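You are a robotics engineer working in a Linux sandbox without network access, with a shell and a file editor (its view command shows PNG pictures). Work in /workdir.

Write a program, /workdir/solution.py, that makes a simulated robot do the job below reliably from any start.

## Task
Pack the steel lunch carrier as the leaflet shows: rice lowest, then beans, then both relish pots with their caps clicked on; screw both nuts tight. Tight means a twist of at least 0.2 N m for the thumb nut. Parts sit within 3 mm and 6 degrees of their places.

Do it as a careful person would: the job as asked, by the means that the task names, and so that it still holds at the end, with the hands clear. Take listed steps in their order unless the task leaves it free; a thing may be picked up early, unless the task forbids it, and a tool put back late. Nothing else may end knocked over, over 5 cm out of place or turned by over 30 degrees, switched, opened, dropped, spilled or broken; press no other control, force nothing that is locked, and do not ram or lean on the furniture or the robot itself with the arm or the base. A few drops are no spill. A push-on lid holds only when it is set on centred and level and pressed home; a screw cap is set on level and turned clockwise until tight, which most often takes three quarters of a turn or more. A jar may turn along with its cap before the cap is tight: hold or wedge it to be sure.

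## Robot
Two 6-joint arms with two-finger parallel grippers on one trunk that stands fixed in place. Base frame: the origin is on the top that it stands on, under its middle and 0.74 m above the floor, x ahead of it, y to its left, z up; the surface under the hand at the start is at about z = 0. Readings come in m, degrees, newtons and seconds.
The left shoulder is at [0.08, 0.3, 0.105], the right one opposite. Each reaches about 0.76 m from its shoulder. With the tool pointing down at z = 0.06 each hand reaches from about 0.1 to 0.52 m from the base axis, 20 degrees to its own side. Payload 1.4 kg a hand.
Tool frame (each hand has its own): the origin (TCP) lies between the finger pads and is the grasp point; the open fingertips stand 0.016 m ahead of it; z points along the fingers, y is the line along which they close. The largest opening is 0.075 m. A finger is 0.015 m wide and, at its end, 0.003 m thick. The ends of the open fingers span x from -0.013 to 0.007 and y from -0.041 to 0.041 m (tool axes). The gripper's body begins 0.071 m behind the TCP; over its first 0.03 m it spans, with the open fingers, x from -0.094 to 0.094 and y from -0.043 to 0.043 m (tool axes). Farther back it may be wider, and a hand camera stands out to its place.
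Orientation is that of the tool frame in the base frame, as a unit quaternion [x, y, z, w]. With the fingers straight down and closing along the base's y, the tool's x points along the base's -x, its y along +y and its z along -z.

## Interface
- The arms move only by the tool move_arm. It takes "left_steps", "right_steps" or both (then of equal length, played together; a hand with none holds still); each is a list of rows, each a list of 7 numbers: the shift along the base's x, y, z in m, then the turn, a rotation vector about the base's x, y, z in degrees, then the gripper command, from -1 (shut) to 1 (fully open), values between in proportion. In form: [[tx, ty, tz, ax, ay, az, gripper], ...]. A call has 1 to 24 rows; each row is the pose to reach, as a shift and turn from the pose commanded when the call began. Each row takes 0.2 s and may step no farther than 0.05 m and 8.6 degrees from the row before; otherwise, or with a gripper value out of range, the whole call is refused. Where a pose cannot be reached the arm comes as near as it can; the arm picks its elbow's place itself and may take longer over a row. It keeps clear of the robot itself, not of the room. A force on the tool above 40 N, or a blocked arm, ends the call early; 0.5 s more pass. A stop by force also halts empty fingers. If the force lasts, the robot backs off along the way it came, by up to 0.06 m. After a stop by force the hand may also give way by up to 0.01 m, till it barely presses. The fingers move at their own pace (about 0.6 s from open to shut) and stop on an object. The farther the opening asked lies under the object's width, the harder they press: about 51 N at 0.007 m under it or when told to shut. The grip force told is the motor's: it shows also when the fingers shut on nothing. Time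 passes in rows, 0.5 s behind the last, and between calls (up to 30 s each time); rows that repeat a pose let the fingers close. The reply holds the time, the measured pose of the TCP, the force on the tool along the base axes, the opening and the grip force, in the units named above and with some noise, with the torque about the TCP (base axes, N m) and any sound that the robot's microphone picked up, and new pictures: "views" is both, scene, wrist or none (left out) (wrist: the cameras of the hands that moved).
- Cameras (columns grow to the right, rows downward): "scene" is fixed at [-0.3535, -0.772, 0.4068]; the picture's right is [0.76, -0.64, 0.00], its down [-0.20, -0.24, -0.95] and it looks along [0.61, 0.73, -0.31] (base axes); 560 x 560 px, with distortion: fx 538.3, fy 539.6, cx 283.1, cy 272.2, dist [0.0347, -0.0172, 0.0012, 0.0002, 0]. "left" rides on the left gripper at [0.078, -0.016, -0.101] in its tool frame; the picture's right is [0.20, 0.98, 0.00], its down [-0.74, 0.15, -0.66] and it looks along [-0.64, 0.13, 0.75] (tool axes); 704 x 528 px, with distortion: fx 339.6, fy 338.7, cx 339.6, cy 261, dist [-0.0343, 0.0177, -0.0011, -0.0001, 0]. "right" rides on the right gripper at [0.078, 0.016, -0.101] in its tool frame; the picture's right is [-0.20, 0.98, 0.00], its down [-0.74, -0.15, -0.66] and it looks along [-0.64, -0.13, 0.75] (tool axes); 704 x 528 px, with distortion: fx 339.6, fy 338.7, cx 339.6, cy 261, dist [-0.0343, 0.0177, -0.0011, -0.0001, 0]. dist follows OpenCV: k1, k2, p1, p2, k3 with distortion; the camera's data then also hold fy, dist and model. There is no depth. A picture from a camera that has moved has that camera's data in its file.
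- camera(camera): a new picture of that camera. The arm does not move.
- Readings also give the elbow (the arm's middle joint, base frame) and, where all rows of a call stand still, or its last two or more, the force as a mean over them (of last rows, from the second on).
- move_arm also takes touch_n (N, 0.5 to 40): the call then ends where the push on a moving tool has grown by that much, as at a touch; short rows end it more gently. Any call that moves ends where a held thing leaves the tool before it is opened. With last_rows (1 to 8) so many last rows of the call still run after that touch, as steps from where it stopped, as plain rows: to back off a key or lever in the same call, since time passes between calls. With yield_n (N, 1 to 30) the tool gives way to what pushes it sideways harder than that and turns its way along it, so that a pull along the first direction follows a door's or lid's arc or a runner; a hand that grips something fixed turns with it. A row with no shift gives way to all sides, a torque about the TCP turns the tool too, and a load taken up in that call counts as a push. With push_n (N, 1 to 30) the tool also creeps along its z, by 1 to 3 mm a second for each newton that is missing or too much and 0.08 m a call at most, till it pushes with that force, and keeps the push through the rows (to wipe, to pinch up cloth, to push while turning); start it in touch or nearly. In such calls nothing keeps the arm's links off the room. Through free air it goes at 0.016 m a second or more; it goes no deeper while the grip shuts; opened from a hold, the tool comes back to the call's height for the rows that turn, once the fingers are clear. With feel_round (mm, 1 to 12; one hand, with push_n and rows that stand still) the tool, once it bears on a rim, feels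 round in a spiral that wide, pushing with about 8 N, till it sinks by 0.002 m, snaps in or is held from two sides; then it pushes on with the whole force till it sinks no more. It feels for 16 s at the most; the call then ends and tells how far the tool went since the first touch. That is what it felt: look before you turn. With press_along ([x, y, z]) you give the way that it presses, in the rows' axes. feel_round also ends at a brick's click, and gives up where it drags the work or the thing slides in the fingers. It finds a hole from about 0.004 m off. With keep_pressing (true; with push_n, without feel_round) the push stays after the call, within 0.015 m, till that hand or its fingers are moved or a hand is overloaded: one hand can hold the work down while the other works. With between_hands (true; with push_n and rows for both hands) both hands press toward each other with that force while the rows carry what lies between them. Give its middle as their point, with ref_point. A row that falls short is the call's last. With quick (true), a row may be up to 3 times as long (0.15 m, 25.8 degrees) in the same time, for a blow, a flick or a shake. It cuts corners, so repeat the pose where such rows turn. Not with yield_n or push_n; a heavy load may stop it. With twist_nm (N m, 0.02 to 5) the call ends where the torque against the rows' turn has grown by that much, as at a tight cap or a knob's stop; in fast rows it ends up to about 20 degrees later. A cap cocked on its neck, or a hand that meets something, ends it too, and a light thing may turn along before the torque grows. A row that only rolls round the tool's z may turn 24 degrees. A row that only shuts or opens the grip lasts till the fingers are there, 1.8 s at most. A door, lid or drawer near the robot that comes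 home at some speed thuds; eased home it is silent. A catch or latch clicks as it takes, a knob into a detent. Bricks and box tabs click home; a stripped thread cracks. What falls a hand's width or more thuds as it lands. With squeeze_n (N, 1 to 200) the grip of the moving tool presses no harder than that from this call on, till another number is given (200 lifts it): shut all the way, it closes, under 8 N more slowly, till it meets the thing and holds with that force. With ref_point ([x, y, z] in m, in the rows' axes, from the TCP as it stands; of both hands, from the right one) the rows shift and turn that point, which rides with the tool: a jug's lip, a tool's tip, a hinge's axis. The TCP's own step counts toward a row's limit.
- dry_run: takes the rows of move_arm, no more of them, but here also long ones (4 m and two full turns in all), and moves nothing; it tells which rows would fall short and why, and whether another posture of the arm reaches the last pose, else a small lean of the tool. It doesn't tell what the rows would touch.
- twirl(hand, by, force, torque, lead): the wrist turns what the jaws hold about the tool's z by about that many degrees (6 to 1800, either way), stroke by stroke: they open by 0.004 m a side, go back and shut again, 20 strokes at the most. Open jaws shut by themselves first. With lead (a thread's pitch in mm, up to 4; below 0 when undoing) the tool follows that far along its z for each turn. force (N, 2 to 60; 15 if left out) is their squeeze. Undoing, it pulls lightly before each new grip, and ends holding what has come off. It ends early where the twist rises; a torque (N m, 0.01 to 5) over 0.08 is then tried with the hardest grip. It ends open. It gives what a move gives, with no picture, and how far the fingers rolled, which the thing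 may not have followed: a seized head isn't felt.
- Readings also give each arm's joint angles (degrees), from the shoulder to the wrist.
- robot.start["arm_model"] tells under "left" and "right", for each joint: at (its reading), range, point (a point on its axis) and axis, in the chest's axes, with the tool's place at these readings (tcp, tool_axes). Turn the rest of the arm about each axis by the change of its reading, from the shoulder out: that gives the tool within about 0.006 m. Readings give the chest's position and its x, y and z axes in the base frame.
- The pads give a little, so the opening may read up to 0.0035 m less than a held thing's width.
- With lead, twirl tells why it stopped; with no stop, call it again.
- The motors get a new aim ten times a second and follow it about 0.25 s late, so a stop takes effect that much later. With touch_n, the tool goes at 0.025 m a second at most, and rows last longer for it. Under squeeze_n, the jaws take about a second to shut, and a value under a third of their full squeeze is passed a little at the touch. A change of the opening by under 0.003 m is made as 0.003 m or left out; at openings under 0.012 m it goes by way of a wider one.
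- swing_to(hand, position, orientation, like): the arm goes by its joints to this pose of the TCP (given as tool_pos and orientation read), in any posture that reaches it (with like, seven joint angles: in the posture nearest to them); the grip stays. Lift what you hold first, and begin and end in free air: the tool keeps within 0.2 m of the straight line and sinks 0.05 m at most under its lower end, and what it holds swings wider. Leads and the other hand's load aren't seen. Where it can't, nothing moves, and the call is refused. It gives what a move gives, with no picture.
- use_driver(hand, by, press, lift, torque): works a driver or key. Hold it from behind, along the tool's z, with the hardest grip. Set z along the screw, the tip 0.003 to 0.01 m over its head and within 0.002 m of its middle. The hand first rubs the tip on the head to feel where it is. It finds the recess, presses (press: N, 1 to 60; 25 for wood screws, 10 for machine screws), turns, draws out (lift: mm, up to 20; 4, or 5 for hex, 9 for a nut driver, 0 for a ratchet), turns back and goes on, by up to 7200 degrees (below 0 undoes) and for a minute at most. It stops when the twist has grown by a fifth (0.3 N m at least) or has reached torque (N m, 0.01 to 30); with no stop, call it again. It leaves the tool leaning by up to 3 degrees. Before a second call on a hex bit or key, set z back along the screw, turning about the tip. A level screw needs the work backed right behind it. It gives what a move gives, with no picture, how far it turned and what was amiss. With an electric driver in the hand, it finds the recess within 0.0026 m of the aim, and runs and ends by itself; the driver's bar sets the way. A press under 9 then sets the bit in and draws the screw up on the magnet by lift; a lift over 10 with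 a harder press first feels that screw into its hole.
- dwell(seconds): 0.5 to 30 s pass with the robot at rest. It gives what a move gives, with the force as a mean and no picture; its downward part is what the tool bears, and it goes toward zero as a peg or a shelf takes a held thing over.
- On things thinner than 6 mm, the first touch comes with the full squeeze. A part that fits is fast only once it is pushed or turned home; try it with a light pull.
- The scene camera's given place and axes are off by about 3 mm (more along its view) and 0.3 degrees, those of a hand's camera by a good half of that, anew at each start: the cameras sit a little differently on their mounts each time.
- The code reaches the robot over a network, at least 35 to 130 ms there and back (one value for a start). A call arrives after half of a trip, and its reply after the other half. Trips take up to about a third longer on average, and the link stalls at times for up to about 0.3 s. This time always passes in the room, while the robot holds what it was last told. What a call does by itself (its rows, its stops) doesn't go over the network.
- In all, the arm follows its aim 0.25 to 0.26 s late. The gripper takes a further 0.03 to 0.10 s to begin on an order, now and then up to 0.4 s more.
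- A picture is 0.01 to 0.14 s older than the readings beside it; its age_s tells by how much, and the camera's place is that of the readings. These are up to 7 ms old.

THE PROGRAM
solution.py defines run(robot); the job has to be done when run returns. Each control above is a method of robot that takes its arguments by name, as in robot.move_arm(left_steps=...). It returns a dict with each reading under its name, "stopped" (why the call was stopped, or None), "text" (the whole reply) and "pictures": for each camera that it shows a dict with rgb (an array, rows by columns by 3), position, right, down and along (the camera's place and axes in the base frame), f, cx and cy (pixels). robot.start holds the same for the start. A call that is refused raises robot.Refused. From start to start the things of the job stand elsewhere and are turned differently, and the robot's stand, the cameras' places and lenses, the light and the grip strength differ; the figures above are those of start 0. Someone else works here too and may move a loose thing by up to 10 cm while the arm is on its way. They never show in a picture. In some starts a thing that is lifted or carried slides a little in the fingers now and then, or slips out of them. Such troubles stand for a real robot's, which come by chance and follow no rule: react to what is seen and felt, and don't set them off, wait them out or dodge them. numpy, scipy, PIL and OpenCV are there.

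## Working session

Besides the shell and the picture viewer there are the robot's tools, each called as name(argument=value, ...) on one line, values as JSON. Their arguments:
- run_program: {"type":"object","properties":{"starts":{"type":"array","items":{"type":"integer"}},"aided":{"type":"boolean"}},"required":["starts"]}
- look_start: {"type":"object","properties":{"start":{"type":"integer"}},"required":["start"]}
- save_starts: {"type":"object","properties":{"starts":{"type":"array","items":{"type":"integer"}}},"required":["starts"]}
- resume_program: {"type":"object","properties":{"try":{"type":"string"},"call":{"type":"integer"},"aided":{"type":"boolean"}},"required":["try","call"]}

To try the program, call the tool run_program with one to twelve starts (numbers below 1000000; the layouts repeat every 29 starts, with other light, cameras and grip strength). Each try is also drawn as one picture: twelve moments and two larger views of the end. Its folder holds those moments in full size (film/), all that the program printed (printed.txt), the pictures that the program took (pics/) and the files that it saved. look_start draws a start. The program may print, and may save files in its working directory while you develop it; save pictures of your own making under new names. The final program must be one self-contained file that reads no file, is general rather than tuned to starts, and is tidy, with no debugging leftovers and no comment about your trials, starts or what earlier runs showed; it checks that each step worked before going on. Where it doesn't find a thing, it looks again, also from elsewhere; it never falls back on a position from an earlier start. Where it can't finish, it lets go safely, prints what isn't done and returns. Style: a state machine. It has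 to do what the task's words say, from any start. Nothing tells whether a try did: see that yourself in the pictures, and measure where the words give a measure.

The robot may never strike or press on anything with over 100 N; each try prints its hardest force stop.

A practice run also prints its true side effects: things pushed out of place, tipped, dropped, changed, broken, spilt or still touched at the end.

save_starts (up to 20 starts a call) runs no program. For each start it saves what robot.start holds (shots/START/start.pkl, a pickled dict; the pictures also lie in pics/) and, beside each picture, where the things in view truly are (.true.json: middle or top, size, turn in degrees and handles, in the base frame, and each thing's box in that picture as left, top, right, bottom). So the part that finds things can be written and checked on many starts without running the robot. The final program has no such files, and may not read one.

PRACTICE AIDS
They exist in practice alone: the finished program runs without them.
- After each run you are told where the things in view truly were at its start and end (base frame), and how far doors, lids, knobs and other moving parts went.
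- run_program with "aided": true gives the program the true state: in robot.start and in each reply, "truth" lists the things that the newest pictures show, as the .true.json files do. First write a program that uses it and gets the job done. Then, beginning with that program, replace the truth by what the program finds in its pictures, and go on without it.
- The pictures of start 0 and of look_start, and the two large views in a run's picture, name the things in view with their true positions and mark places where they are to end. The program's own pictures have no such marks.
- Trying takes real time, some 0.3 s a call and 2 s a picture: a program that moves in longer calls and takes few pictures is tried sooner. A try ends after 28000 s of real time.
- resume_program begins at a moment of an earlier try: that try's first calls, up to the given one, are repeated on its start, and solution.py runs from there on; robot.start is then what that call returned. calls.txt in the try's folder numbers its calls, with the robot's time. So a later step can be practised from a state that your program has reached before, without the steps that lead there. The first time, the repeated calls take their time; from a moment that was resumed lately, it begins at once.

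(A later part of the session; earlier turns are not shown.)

run_program(starts=[9,1], aided=true)

```text
start 9: the program ran to its end; ended at 105 s after 110 calls; force stops 0; side effects: lunch spoon is still touched; picture: runs/006_start9/film.png
truly, at the start (base frame, m): lunch carrier frame middle [0.26, -0.083, 0.084], turned -91.0 degrees; rice tin middle [0.205, 0.314, 0.031], turned 0.0 degrees; dished tin lid middle [0.363, 0.444, 0.015], turned 180.0 degrees; bean tin middle [0.205, 0.184, 0.031], turned 0.0 degrees; dished tin lid middle [0.363, 0.314, 0.015], turned 180.0 degrees; relish tin middle [0.205, 0.444, 0.031], turned 0.0 degrees; dished tin lid middle [0.363, 0.184, 0.015], turned 180.0 degrees; relish pot middle [0.16, -0.221, 0.02], turned 180.0 degrees; relish pot middle [0.16, -0.289, 0.02], turned 180.0 degrees; carrying bar middle [0.29, -0.266, 0.032], turned -90.0 degrees; red lunch spoon middle [0.32, -0.356, 0.078], turned -90.0 degrees; blue lunch fork middle [0.32, -0.406, 0.077], turned -90.0 degrees; relish pot cap middle [0.228, -0.221, 0.013], turned 180.0 degrees; thumb nut middle [0.16, -0.396, 0.016], turned 180.0 degrees; relish pot cap middle [0.228, -0.289, 0.013], turned 180.0 degrees; thumb nut middle [0.228, -0.396, 0.016], turned 180.0 degrees
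truly, at the end (base frame, m): lunch carrier frame middle [0.248, -0.094, 0.084], turned -105.0 degrees; rice tin middle [0.205, 0.314, 0.031], turned 0.0 degrees; dished tin lid middle [0.363, 0.444, 0.015], turned 180.0 degrees; bean tin middle [0.205, 0.184, 0.031], turned 0.0 degrees; dished tin lid middle [0.363, 0.314, 0.015], turned 180.0 degrees; relish tin middle [0.205, 0.444, 0.031], turned 0.0 degrees; dished tin lid middle [0.363, 0.184, 0.015], turned 180.0 degrees; relish pot middle [0.144, -0.214, 0.02], turned 177.0 degrees; relish pot middle [0.141, -0.282, 0.02], turned 177.0 degrees; carrying bar middle [0.272, -0.265, 0.032], turned -93.0 degrees; red lunch spoon middle [0.293, -0.352, 0.078], turned -107.0 degrees; blue lunch fork middle [0.296, -0.405, 0.077], turned -93.0 degrees; relish pot cap middle [0.212, -0.217, 0.013], turned 177.0 degrees; thumb nut middle [0.136, -0.389, 0.016], turned 177.0 degrees; relish pot cap middle [0.209, -0.285, 0.013], turned 177.0 degrees; thumb nut middle [0.204, -0.392, 0.016], turned 177.0 degrees
 131.1, 61.8, 90.1, 11.1] F [-5.5, 1.1, -0.8] w 0.075 None
right t 74.6 cmd [ 0.2  -0.36  0.07] err mm [ 0.  -1.8 -2.6] deg [-0.5  0.1 -0.1] q [-18.2, -16.1, 0.0, 131.5, 64.5, 90.4, -18.1] F [0.0, 0.7, -1.3] w 0.075 None
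right t 75.8 cmd [ 0.19 -0.38  0.05] err mm [ 7.3 14.4 14.3] deg [ 0.9  7.4 14.4] q [-21.1, -18.7, 0.0, 133.6, 62.4, 90.1, -15.5] F [1.5, 0.5, -0.3] w 0.075 None
right t 77.6 cmd [ 0.25 -0.37  0.09] err mm [ 5.8 12.9 13.2] deg [-4.6  8.7 12.1] q [-13.8, -27.0, 0.0, 130.4, 54.5, 88.6, -17.1] F [1.1, -0.6, -0.1] w 0.075 None
right t 80.0 cmd [ 0.24 -0.3   0.1 ] err mm [ 8.1 12.4 13. ] deg [ 4.9  4.2 13.9] q [-4.7, -5.0, 0.0, 113.5, 76.6, 86.0, 21.2] F [-1.8, 0.3, -1.5] w 0.075 None
right t 83.3 cmd [ 0.22 -0.26  0.1 ] err mm [14.9 10.9 15.6] deg [-4.8  4.4 13.2] q [25.4, -6.4, 0.0, 114.2, 77.9, 93.0, -27.6] F [0.7, -4.1, 1.0] w 0.0747 None
right t 85.5 cmd [ 0.27 -0.25  0.1 ] err mm [20.4 19.9 13.6] deg [-6.6 -3.  12.4] q [25.2, -7.9, 0.0, 114.1, 69.2, 88.0, -67.4] F [3.8, 2.7, 0.0] w 0.0748 None
right t 88.9 cmd [ 0.2  -0.28  0.14] err mm [10.1 13.8 11.8] deg [ 1.   6.7 14.4] q [11.8, -10.2, 0.0, 109.2, 87.5, 88.4, -2.6] F [1.3, 0.2, 0.8] w 0.075 None
right t 89.9 cmd [ 0.2  -0.2   0.19] err mm [  9.3 -62.1 -37.5] deg [ -8.6  14.  -42.3] q [13.6, -10.5, 0.0, 109.2, 87.4, 88.4, -3.8] F [4.6, -0.1, 2.0] w 0.075 None
right t 91.2 cmd [ 0.23 -0.15  0.2 ] err mm [  8.7 -62.1 -35.6] deg [ -7.7  15.  -41.7] q [22.1, -2.5, 0.0, 99.0, 87.4, 86.3, 4.4] F [3.7, -0.4, 1.4] w 0.075 None
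right t 92.8 cmd [ 0.24 -0.08  0.2 ] err mm [  7.  -62.7 -35. ] deg [-10.   15.9 -41.4] q [35.0, 5.4, 0.0, 90.5, 86.0, 84.5, 7.4] F [-3.0, -1.9, -2.4] w 0.075 None
right t 95.5 cmd [ 0.2  -0.08  0.2 ] err mm [  6.  -60.2 -35.4] deg [  5.9  17.9 -41.1] q [33.8, -10.4, 0.0, 105.7, 81.6, 84.8, 56.1] F [0.6, -1.1, 1.0] w 0.075 None
right t 98.7 cmd [ 0.28 -0.08  0.2 ] err mm [  9.2 -61.  -34.9] deg [-14.3  18.2 -38.7] q [29.8, 9.8, 0.0, 84.9, 83.9, 76.9, -18.3] F [-1.6, -0.1, -2.0] w 0.075 None
right t 101.2 cmd [ 0.3 -0.2  0.2] err mm [  8.  -61.2 -36. ] deg [  5.   23.3 -38.1] q [0.4, 0.0, 0.0, 96.0, 78.7, 77.7, 2.3] F [0.9, 0.7, 0.7] w 0.075 None
right t 103.5 cmd [ 0.3  -0.35  0.19] err mm [  6.7 -58.3 -35.2] deg [ 18.8  14.8 -38.2] q [-32.3, 2.3, 0.0, 95.8, 75.1, 78.5, 9.9] F [-2.2, 1.5, -1.0] w 0.075 None
right t 105.1 cmd [ 0.25 -0.3   0.17] err mm [ 21.1 -65.6 -34.8] deg [  4.5  10.3 -43.1] q [-23.0, 2.5, 0.0, 101.0, 81.9, 87.5, 20.0] F [0.4, -0.1, 3.6] w 0.075 None

start 1: the program ran to its end; ended at 102 s after 110 calls; force stops 1, the hardest at 40 N; side effects: none; picture: runs/006_start1/film.png
truly, at the start (base frame, m): lunch carrier frame middle [0.233, -0.073, 0.084], turned -89.0 degrees; rice tin middle [0.205, 0.314, 0.031], turned 0.0 degrees; dished tin lid middle [0.363, 0.444, 0.015], turned 180.0 degrees; bean tin middle [0.205, 0.184, 0.031], turned 0.0 degrees; dished tin lid middle [0.363, 0.314, 0.015], turned 180.0 degrees; relish tin middle [0.205, 0.444, 0.031], turned 0.0 degrees; dished tin lid middle [0.363, 0.184, 0.015], turned 180.0 degrees; relish pot middle [0.16, -0.289, 0.02], turned 180.0 degrees; carrying bar middle [0.29, -0.266, 0.032], turned -90.0 degrees; red lunch spoon middle [0.32, -0.356, 0.078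], turned -90.0 degrees; blue lunch fork middle [0.32, -0.406, 0.077], turned -90.0 degrees; relish pot cap middle [0.228, -0.221, 0.013], turned 180.0 degrees; thumb nut middle [0.16, -0.396, 0.016], turned 180.0 degrees; relish pot cap middle [0.228, -0.289, 0.013], turned 180.0 degrees; thumb nut middle [0.228, -0.396, 0.016], turned 180.0 degrees; large green board middle [0.275, 0.314, 0.004], turned -90.0 degrees
truly, at the end (base frame, m): lunch carrier frame middle [0.232, -0.073, 0.084], turned -89.0 degrees; rice tin middle [0.205, 0.314, 0.031], turned 0.0 degrees; dished tin lid middle [0.363, 0.444, 0.015], turned 180.0 degrees; bean tin middle [0.205, 0.184, 0.031], turned 0.0 degrees; dished tin lid middle [0.363, 0.314, 0.015], turned 180.0 degrees; relish tin middle [0.228, 0.424, 0.031], turned 0.0 degrees; dished tin lid middle [0.363, 0.184, 0.015], turned 180.0 degrees; relish pot middle [0.16, -0.289, 0.02], turned -180.0 degrees; carrying bar middle [0.29, -0.266, 0.032], turned -90.0 degrees; red lunch spoon middle [0.315, -0.359, 0.078], turned -74.0 degrees; blue lunch fork middle [0.32, -0.406, 0.077], turned -90.0 degrees; relish pot cap middle [0.228, -0.221, 0.013], turned -180.0 degrees; thumb nut middle [0.16, -0.396, 0.016], turned -180.0 degrees; relish pot cap middle [0.228, -0.289, 0.013], turned -180.0 degrees; thumb nut middle [0.228, -0.396, 0.016], turned -180.0 degrees; small green board middle [0.245, -0.311, 0.019], turned -90.0 degrees
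.1, 90.2, 11.4] F [0.6, 2.8, -1.5] w 0.0749 None
right t 71.8 cmd [ 0.2  -0.36  0.07] err mm [-1.4 -0.6 -1.7] deg [-0.5  0.2  0.2] q [-18.0, -16.4, 0.0, 131.6, 64.9, 90.4, -18.1] F [-0.7, 1.9, -2.2] w 0.0749 None
right t 72.9 cmd [ 0.19 -0.38  0.05] err mm [ 6.8 14.6 13.7] deg [ 1.2  7.5 14.7] q [-21.2, -18.6, 0.0, 133.7, 62.5, 89.8, -15.9] F [3.0, 1.3, 1.9] w 0.0749 None
right t 74.7 cmd [ 0.25 -0.37  0.09] err mm [ 4.6 13.1 13.2] deg [-4.6  8.4 12.8] q [-13.9, -27.7, 0.0, 130.8, 54.5, 88.3, -17.8] F [1.7, -0.5, 0.7] w 0.0749 None
right t 77.0 cmd [ 0.24 -0.3   0.1 ] err mm [ 7.4 13.2 13.9] deg [ 5.   4.4 14.4] q [-4.3, -5.0, 0.0, 113.3, 76.9, 86.0, 21.1] F [-2.0, -1.2, 0.0] w 0.0749 None
right t 80.3 cmd [ 0.22 -0.26  0.1 ] err mm [ 7.  14.8 13.3] deg [-3.6  6.5 14. ] q [26.0, -6.1, 0.0, 114.7, 78.7, 91.2, -27.9] F [0.8, 0.6, 0.0] w 0.0749 None
right t 82.4 cmd [ 0.27 -0.25  0.1 ] err mm [ 6.3 12.9 13.5] deg [-7.6  0.3 14.4] q [25.1, -8.2, 0.0, 114.5, 72.8, 87.8, -69.4] F [1.4, 1.4, 0.5] w 0.0749 None
right t 85.7 cmd [ 0.2  -0.28  0.14] err mm [ 9.8 15.5 11.6] deg [ 0.9  6.7 15.9] q [12.6, -10.1, 0.0, 109.2, 87.5, 88.5, -3.3] F [0.4, 1.5, -0.1] w 0.0749 None
right t 86.8 cmd [ 0.2  -0.2   0.19] err mm [  8.1 -56.5 -35.2] deg [ -8.6  13.4 -37.9] q [16.2, -10.7, 0.0, 108.8, 87.7, 88.4, -5.6] F [1.7, -1.1, -0.9] w 0.0749 None
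right t 88.2 cmd [ 0.23 -0.15  0.2 ] err mm [  8.  -56.9 -34. ] deg [ -7.8  14.  -37.4] q [24.3, -2.5, 0.0, 98.5, 87.4, 86.5, 2.1] F [0.3, -1.0, 0.2] w 0.0749 None
right t 89.7 cmd [ 0.24 -0.08  0.2 ] err mm [  6.4 -66.1 -30.2] deg [-10.7  14.1 -36.9] q [35.9, 4.9, 0.0, 89.7, 87.0, 85.7, 3.5] F [-1.0, -3.0, 0.2] w 0.0749 None
right t 92.2 cmd [ 0.2  -0.08  0.2 ] err mm [  7.8 -56.  -33.8] deg [  5.2  16.9 -36.7] q [35.4, -9.1, 0.0, 104.0, 81.7, 85.5, 53.2] F [3.2, 1.5, 1.0] w 0.0749 None
right t 95.3 cmd [ 0.28 -0.08  0.2 ] err mm [  8.9 -56.2 -34.3] deg [-13.6  16.3 -34.7] q [31.1, 9.1, 0.0, 85.2, 83.0, 77.1, -21.0] F [-1.7, -0.5, -1.1] w 0.0749 None
right t 97.9 cmd [ 0.3 -0.2  0.2] err mm [  8.1 -54.8 -35.2] deg [  3.6  21.8 -34. ] q [2.7, -0.5, 0.0, 96.0, 78.1, 78.5, 0.3] F [4.9, -0.3, 1.8] w 0.0749 None
right t 100.0 cmd [ 0.3  -0.35  0.19] err mm [  7.1 -53.6 -33.5] deg [ 16.9  14.  -34. ] q [-30.6, 1.2, 0.0, 96.3, 74.6, 79.2, 7.2] F [0.6, -2.2, 1.2] w 0.0749 None
right t 101.6 cmd [ 0.25 -0.3   0.17] err mm [  9.4 -57.1 -33.2] deg [  4.1  13.6 -38.1] q [-21.3, 2.6, 0.0, 101.5, 84.6, 87.8, 16.8] F [1.4, -2.2, 1.4] w 0.0749 None
```

```bash
cd /workdir/dev; python3 -c "
import pickle
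L=pickle.load(open('../runs/006_start1/log.pkl','rb'))
print([k for k in L[40][1]])
for i in (40,46):
    d=L[i][1]; print(i,{k:v for k,v in d.items() if k not in('pictures','truth') and not k.startswith('left')})
for i,(n,d) in enumerate(L):
    if 'truth' in d:
        print(i,[t['centre'][:2] for t in d['truth'] if t['name']=='relish tin'],end='')
"; grep -n "left" ../runs/006_start1/printed.txt | cut -c1-150 | head -8
```

```text
['stopped', 'text', 'taken', 'truth', 'pictures', 'time_s', 'left_tool_pos', 'left_orientation', 'left_contact_force', 'left_torque', 'left_width', 'left_finger_force', 'left_joint angles', 'left_elbow', 'right_tool_pos', 'right_orientation', 'right_contact_force', 'right_torque', 'right_width', 'right_finger_force', 'right_joint angles', 'right_elbow', 'right hand out of reach, approached as far as the arm can', "right joints allow a turn about the tool's z of", 'chest position', 'chest axes', 'stops so far']
40 {'stopped': None, 'text': 'taken', 'taken': '', 'time_s': 72.9, 'right_tool_pos': [0.1968, -0.3654, 0.0637], 'right_orientation': [0.046, 0.999, -0.005, 0.021], 'right_contact_force': [3.0, 1.3, 1.9], 'right_torque': [-0.03, 0.07, -0.06], 'right_width': 0.0749, 'right_finger_force': 0.2, 'right_joint angles': [-21.2, -18.6, 0.0, 133.7, 62.5, 89.8, -15.9], 'right_elbow': [-0.0, -0.2771, 0.3551], 'right hand out of reach, approached as far as the arm can': "row 2 (row 2: the arm would meet the robot's body; short by 0.006 m and 5.0 degrees)", "right joints allow a turn about the tool's z of": [0.0, -90.0], 'chest position': [0.0, 0.0001, 0.1049], 'chest axes': [[1.0, 0.0, 0.0], [0.0, 1.0, 0.0], [0.0, 0.0, 1.0]], 'stops so far': '1, the hardest at 40 N'}
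46 {'stopped': None, 'text': 'taken', 'taken': '', 'time_s': 86.8, 'right_tool_pos': [0.2081, -0.2565, 0.1548], 'right_orientation': [-0.188, 0.981, 0.01, -0.051], 'right_contact_force': [1.7, -1.1, -0.9], 'right_torque': [0.01, 0.02, -0.01], 'right_width': 0.0749, 'right_finger_force': 0.0, 'right_joint angles': [16.2, -10.7, 0.0, 108.8, 87.7, 88.4, -5.6], 'right_elbow': [0.032, -0.308, 0.3641], 'right hand out of reach, approached as far as the arm can': 'row 2 (row 2: joint 4 at its end (1 is at the shoulder); short by 0.011 m and 7.0 degrees)', "right joints allow a turn about the tool's z of": [40.0, -20.0], 'chest position': [0.0, 0.0001, 0.1049], 'chest axes': [[1.0, 0.0, 0.0], [0.0, 1.0, 0.0], [0.0, 0.0, 1.0]], 'stops so far': '1, the hardest at 40 N'}
0 [[0.205, 0.444]]1 [[0.205, 0.444]]2 [[0.205, 0.444]]3 [[0.205, 0.444]]4 [[0.228, 0.424]]5 [[0.228, 0.424]]6 [[0.228, 0.424]]7 [[0.228, 0.424]]8 [[0.228, 0.424]]9 [[0.228, 0.424]]10 [[0.228, 0.424]]11 [[0.228, 0.424]]12 [[0.228, 0.424]]13 [[0.228, 0.424]]14 [[0.228, 0.424]]15 [[0.228, 0.424]]16 [[0.228, 0.424]]17 [[0.228, 0.424]]18 [[0.228, 0.424]]19 [[0.228, 0.424]]20 [[0.228, 0.424]]21 [[0.228, 0.424]]22 [[0.228, 0.424]]23 [[0.228, 0.424]]24 [[0.228, 0.424]]25 [[0.228, 0.424]]26 [[0.228, 0.424]]27 [[0.228, 0.424]]28 [[0.228, 0.424]]29 [[0.228, 0.424]]30 [[0.228, 0.424]]31 [[0.228, 0.424]]32 [[0.228, 0.424]]33 [[0.228, 0.424]]34 [[0.228, 0.424]]35 [[0.228, 0.424]]36 [[0.228, 0.424]]37 [[0.228, 0.424]]38 [[0.228, 0.424]]39 [[0.228, 0.424]]40 [[0.228, 0.424]]41 [[0.228, 0.424]]42 [[0.228, 0.424]]43 [[0.228, 0.424]]44 [[0.228, 0.424]]45 [[0.228, 0.424]]46 [[0.228, 0.424]]47 [[0.228, 0.424]]48 [[0.228, 0.424]]49 [[0.228, 0.424]]50 [[0.228, 0.424]]51 [[0.228, 0.424]]52 [[0.228, 0.424]]53 [[0.228, 0.424]]54 [[0.205, 0.444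]]1:left t 1.2 cmd [0.33 0.3  0.15] err mm [ 1.  -1.  -1.3] deg [-0.3 -0.  -0. ] q [0.0, 4.9, 0.0, 93.4, 76.6, 89.7, 0.0] F [2.1, -0.1, -0.3] w 0.0749 N
2:left t 2.6 cmd [0.26 0.3  0.15] err mm [ 3.6  0.1 -0.1] deg [-0.2 -0.5 -0.1] q [-0.1, -5.6, 0.0, 104.2, 80.9, 89.8, -0.1] F [0.5, -0.7, -0.1] w 0.07
3:left t 4.1 cmd [0.2  0.3  0.14] err mm [ 2.7 -0.1 -0.2] deg [-0.2 -0.5 -0. ] q [-0.2, -19.0, 0.0, 116.9, 81.7, 89.8, -0.1] F [4.2, -1.5, 2.1] w 0.07
4:left t 5.8 cmd [0.2  0.19 0.12] err mm [-3.2  1.   0.2] deg [-0.3  0.6 -0.1] q [30.7, -13.1, 0.0, 117.3, 76.1, 89.5, 30.6] F [-1.6, 2.3, -0.2] w 0.0
5:left t 8.3 cmd [0.2  0.42 0.12] err mm [-4.  -0.9 -1.6] deg [-0.1  0.3  0.1] q [-33.4, -12.0, 0.0, 116.9, 75.5, 90.2, -33.3] F [-0.8, -0.4, -0.8] w 
6:left t 10.1 cmd [0.3  0.42 0.1 ] err mm [-2.5  0.2  0.9] deg [-0.   0.2 -0.1] q [-23.1, 7.8, 0.0, 101.8, 70.7, 90.1, -23.2] F [-1.9, 0.8, -1.2] w 0.
7:left t 12.0 cmd [0.34 0.3  0.08] err mm [-3.8 -0.1  0.7] deg [-0.2  0.3 -0.2] q [-0.1, 11.6, 0.0, 101.9, 66.8, 89.8, -0.3] F [-1.8, -0.1, -0.8] w 0.
8:left t 13.7 cmd [0.34 0.2  0.08] err mm [-0.6  0.9  0.5] deg [-0.5 -0.3 -0.2] q [16.9, 14.8, 0.0, 97.9, 66.9, 89.6, 16.7] F [-1.7, 0.0, -0.7] w 0.07
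```

```bash
cd /workdir/dev; python3 -c "
import pickle,cv2,numpy as np
L=pickle.load(open('../runs/006_start9/log.pkl','rb'))
def im(i): return list(L[i][1]['pictures'].values())[0]['rgb'][:,:,::-1]
ims=[cv2.putText(im(i).copy()[:400],str(i),(5,25),0,.8,(0,255,255),2) for i in (2,5,7,9,10,12,27,28,32,37,38,40)]
cv2.imwrite('/tmp/a.png',np.vstack([np.hstack(ims[k:k+3]) for k in range(0,12,3)]))
"
```

```text
(no output)
```

View /tmp/a.png

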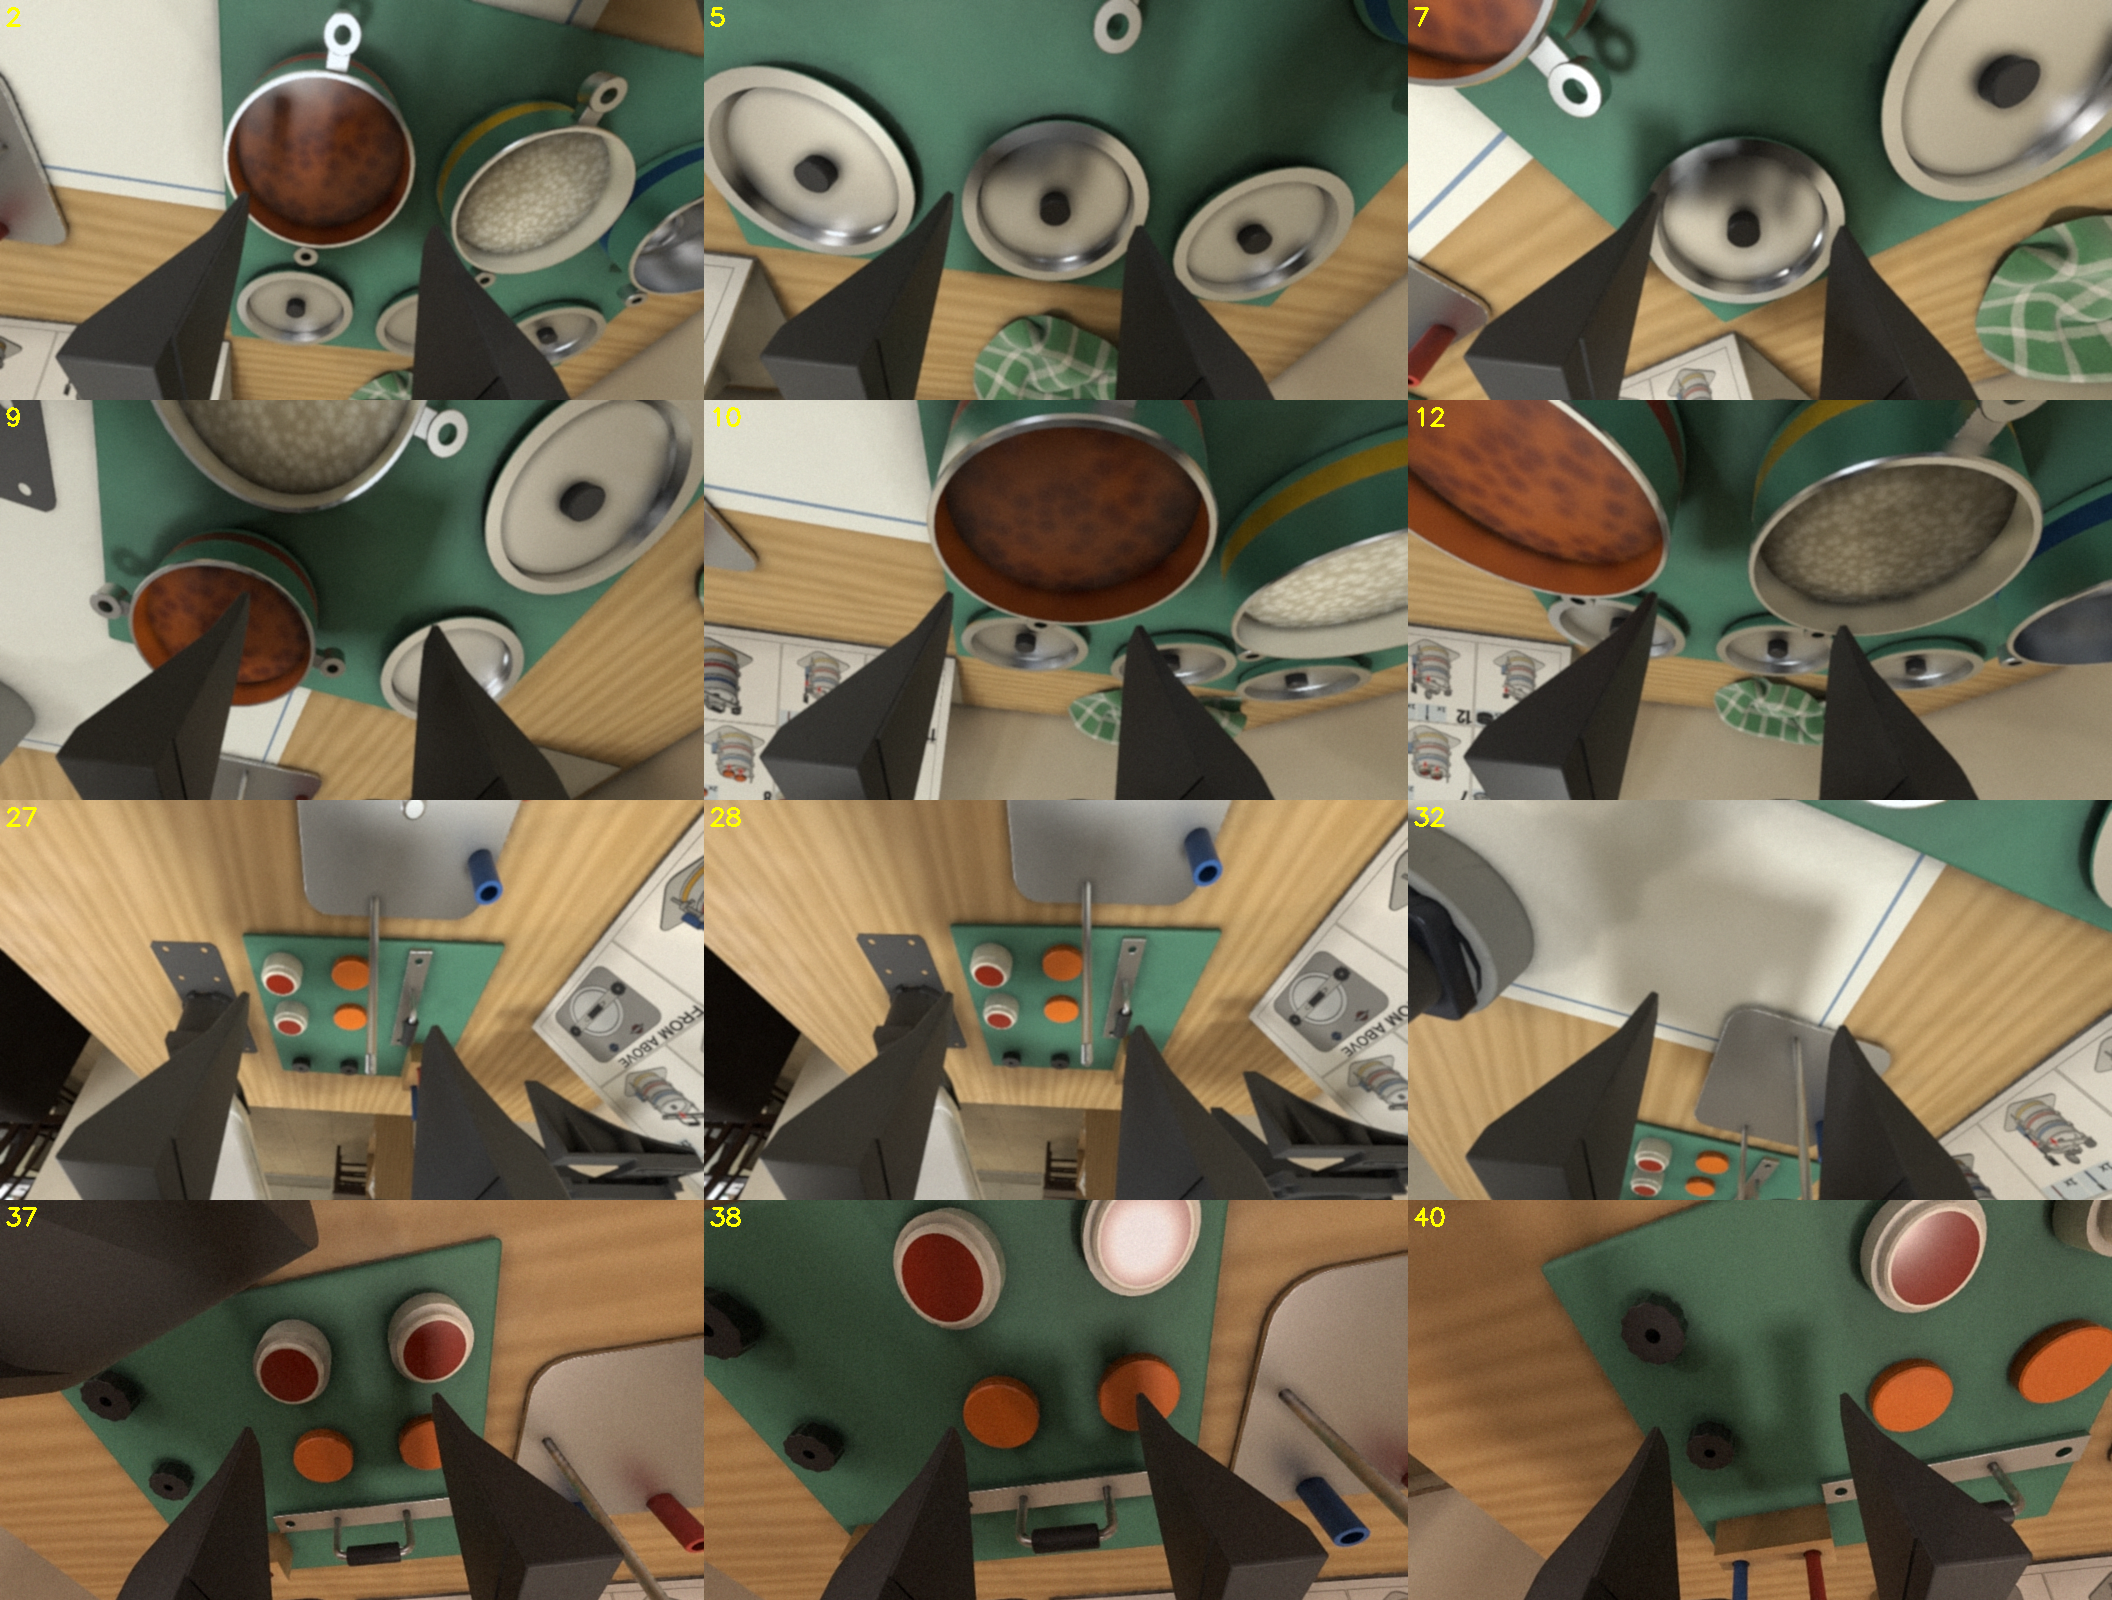

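```bash
cd /workdir/dev; cat > v0.py <<'E'
import numpy as np, cv2, pickle
from scipy.spatial.transform import Rotation as Rot
from scipy.optimize import least_squares
np.set_printoptions(precision=4,suppress=True,linewidth=200)
def rv(v): return cv2.Rodrigues(np.asarray(v,float))[0]
def lg(R): return Rot.from_matrix(R).as_rotvec()
class View:
    def __init__(s,pic):
        s.rgb=pic['rgb']; s.f=np.array([pic['f'],pic['fy']]); s.c=np.array([pic['cx'],pic['cy']]); s.dist=np.array(pic['dist'])
        s.R0=Rot.from_matrix(np.array([pic['right'],pic['down'],pic['along']]).T).as_matrix(); s.p0=np.array(pic['position'])
        s.R,s.p=s.R0.copy(),s.p0.copy()
        s.img=cv2.GaussianBlur(np.sqrt(s.rgb.astype(np.float32)/255),(0,0),.7)
        s.mask=None
    def proj(s,P,R=None,p=None):
        C=(np.asarray(P)-(s.p if p is None else p))@(s.R if R is None else R)
        z=np.maximum(C[...,2],1e-3); x=C[...,0]/z; y=C[...,1]/z
        r2=np.minimum(x*x+y*y,4); k1,k2,p1,p2,k3=s.dist; g=1+r2*(k1+r2*k2)
        return np.stack([x*g+2*p1*x*y+p2*(r2+2*x*x),y*g+p1*(r2+2*y*y)+2*p2*x*y],-1)*s.f+s.c
    def ray(s,uv):
        K=np.array([[s.f[0],0,s.c[0]],[0,s.f[1],s.c[1]],[0,0,1]])
        n=cv2.undistortPoints(np.array(uv,float).reshape(-1,1,2),K,s.dist).reshape(-1,2)
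        d=np.c_[n,np.ones(len(n))]@s.R.T; return d/np.linalg.norm(d,axis=1)[:,None]
    def hit(s,uv,z):
        d=s.ray(uv); return s.p+d*((z-s.p[2])/d[:,2])[:,None]
    def ok(s,uv,m=3):
        h,w=s.rgb.shape[:2]; o=(uv[...,0]>m)&(uv[...,0]<w-1-m)&(uv[...,1]>m)&(uv[...,1]<h-1-m)
        if s.mask is not None:
            o&=s.mask[np.clip(uv[...,1],0,h-1).astype(int),np.clip(uv[...,0],0,w-1).astype(int)]==0
        return o
    def prof(s,uv,n,half,st=.5):
        t=np.arange(-half-1,half+1.01,st); tg=n[:,::-1]*[1,-1]
        a=0
        for k in (-1.5,0,1.5):
            q=(uv[:,None]+n[:,None]*t[None,:,None]+k*tg[:,None]).astype(np.float32)
            a=a+cv2.remap(s.img,q[...,0],q[...,1],cv2.INTER_LINEAR,borderMode=cv2.BORDER_REPLICATE)
        a/=3; k=int(1/st)
        return t[k:-k],(a[:,2*k:]-a[:,:-2*k])/2
def circ(c,r,n=60):
    a=np.arange(n)*2*np.pi/n; u=np.c_[np.cos(a),np.sin(a),0*a]
    return np.array(c)+r*u, np.c_[-u[:,1],u[:,0],0*a]
def normals(v,P,T):
    uv=v.proj(P); t=v.proj(P+T*1e-4)-uv; t/=np.linalg.norm(t,axis=1)[:,None]+1e-12
    return uv,t[:,::-1]*[1,-1]
def edges(v,P,T,half):
    uv,n=normals(v,P,T); t,g=v.prof(uv,n,half); m=np.linalg.norm(g,axis=2)
    sc=m*np.exp(-.5*(t/half)**2); k=np.clip(sc.argmax(1),1,len(t)-2); i=np.arange(len(P))
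    a,b,c=m[i,k-1],m[i,k],m[i,k+1]; den=a-2*b+c
    off=t[k]+.5*np.clip(.5*(a-c)/np.where(den<-1e-9,den,-1e-9),-1,1)
    good=v.ok(uv)&(b>.015)&(k>1)&(k<len(t)-2)
    return uv+n*off[:,None],n,good
def draw(v,Ps,sc=2,col=(0,0,255),im=None):
    if im is None: im=cv2.resize(v.rgb[:,:,::-1],None,fx=sc,fy=sc,interpolation=cv2.INTER_CUBIC)
    for u in v.proj(Ps):
        if abs(u).max()<2000: cv2.circle(im,tuple(((u+.5)*sc*16-8).astype(int)),16,col,-1,cv2.LINE_AA,4)
    return im
def fmask(views):
    g=np.max([v.rgb.astype(float).mean(2)/np.percentile(v.rgb,90) for v in views],0)
    m=(np.percentile([v.rgb.astype(float).mean(2) for v in views],85,axis=0)<75).astype(np.uint8); m[:170]=0
    return cv2.dilate(m,np.ones((11,11),np.uint8))
def load(run,side):
    L=pickle.load(open(f'../runs/{run}/log.pkl','rb')); V=[]
    for n,d in L:
        if n!='start' and side in d['pictures']:
            v=View(d['pictures'][side]); v.d=d; V.append(v)
    m=fmask(V)
    for v in V: v.mask=m
    return V,L[-1][1]
E
cat > sfm.py <<'E'
# free bundle adjustment from SIFT tracks, gauge fixed softly by the reported poses
import sys
from v0 import *
from scipy.sparse import lil_matrix
run,side=sys.argv[1:3]; N=int(sys.argv[3])
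V,st=load(run,side); V=V[:N]
sift=cv2.SIFT_create(3000,contrastThreshold=.012)
F=[]
for v in V:
    g=cv2.cvtColor(v.rgb,cv2.COLOR_RGB2GRAY)
    k,d=sift.detectAndCompute(g,(1-v.mask)*255); F.append((np.array([x.pt for x in k]),d))
print([len(f[0]) for f in F])
E
python3 sfm.py 006_start9 left 35
python3 -c "
from v0 import *
V,st=load('006_start9','left')
P=np.vstack([circ([.363,y,.0125],.052)[0] for y in (.184,.314,.444)]+[circ([.205,y,.054],.05)[0] for y in (.184,.314,.444)]+[circ([.205+s*.063,y,.05],.009,16)[0] for y in (.184,.314,.444) for s in (-1,1)])
ims=[draw(V[i],P,1) for i in (1,2,5,7,9,13)]
ims[0][V[0].mask>0]//=2
cv2.imwrite('/tmp/a.png',np.vstack([np.hstack(ims[:3]),np.hstack(ims[3:])]))
"
```

```text
[1239, 1475, 1309, 1041, 564, 609, 868, 871, 1236, 994, 1353, 1483, 1502, 1126, 1312, 1080, 1458, 1181, 1442, 1560, 1492, 1422, 1430, 1247, 1455, 2117, 1812, 1642, 1544, 1679, 1565, 1223, 1269, 1013, 1301]
```

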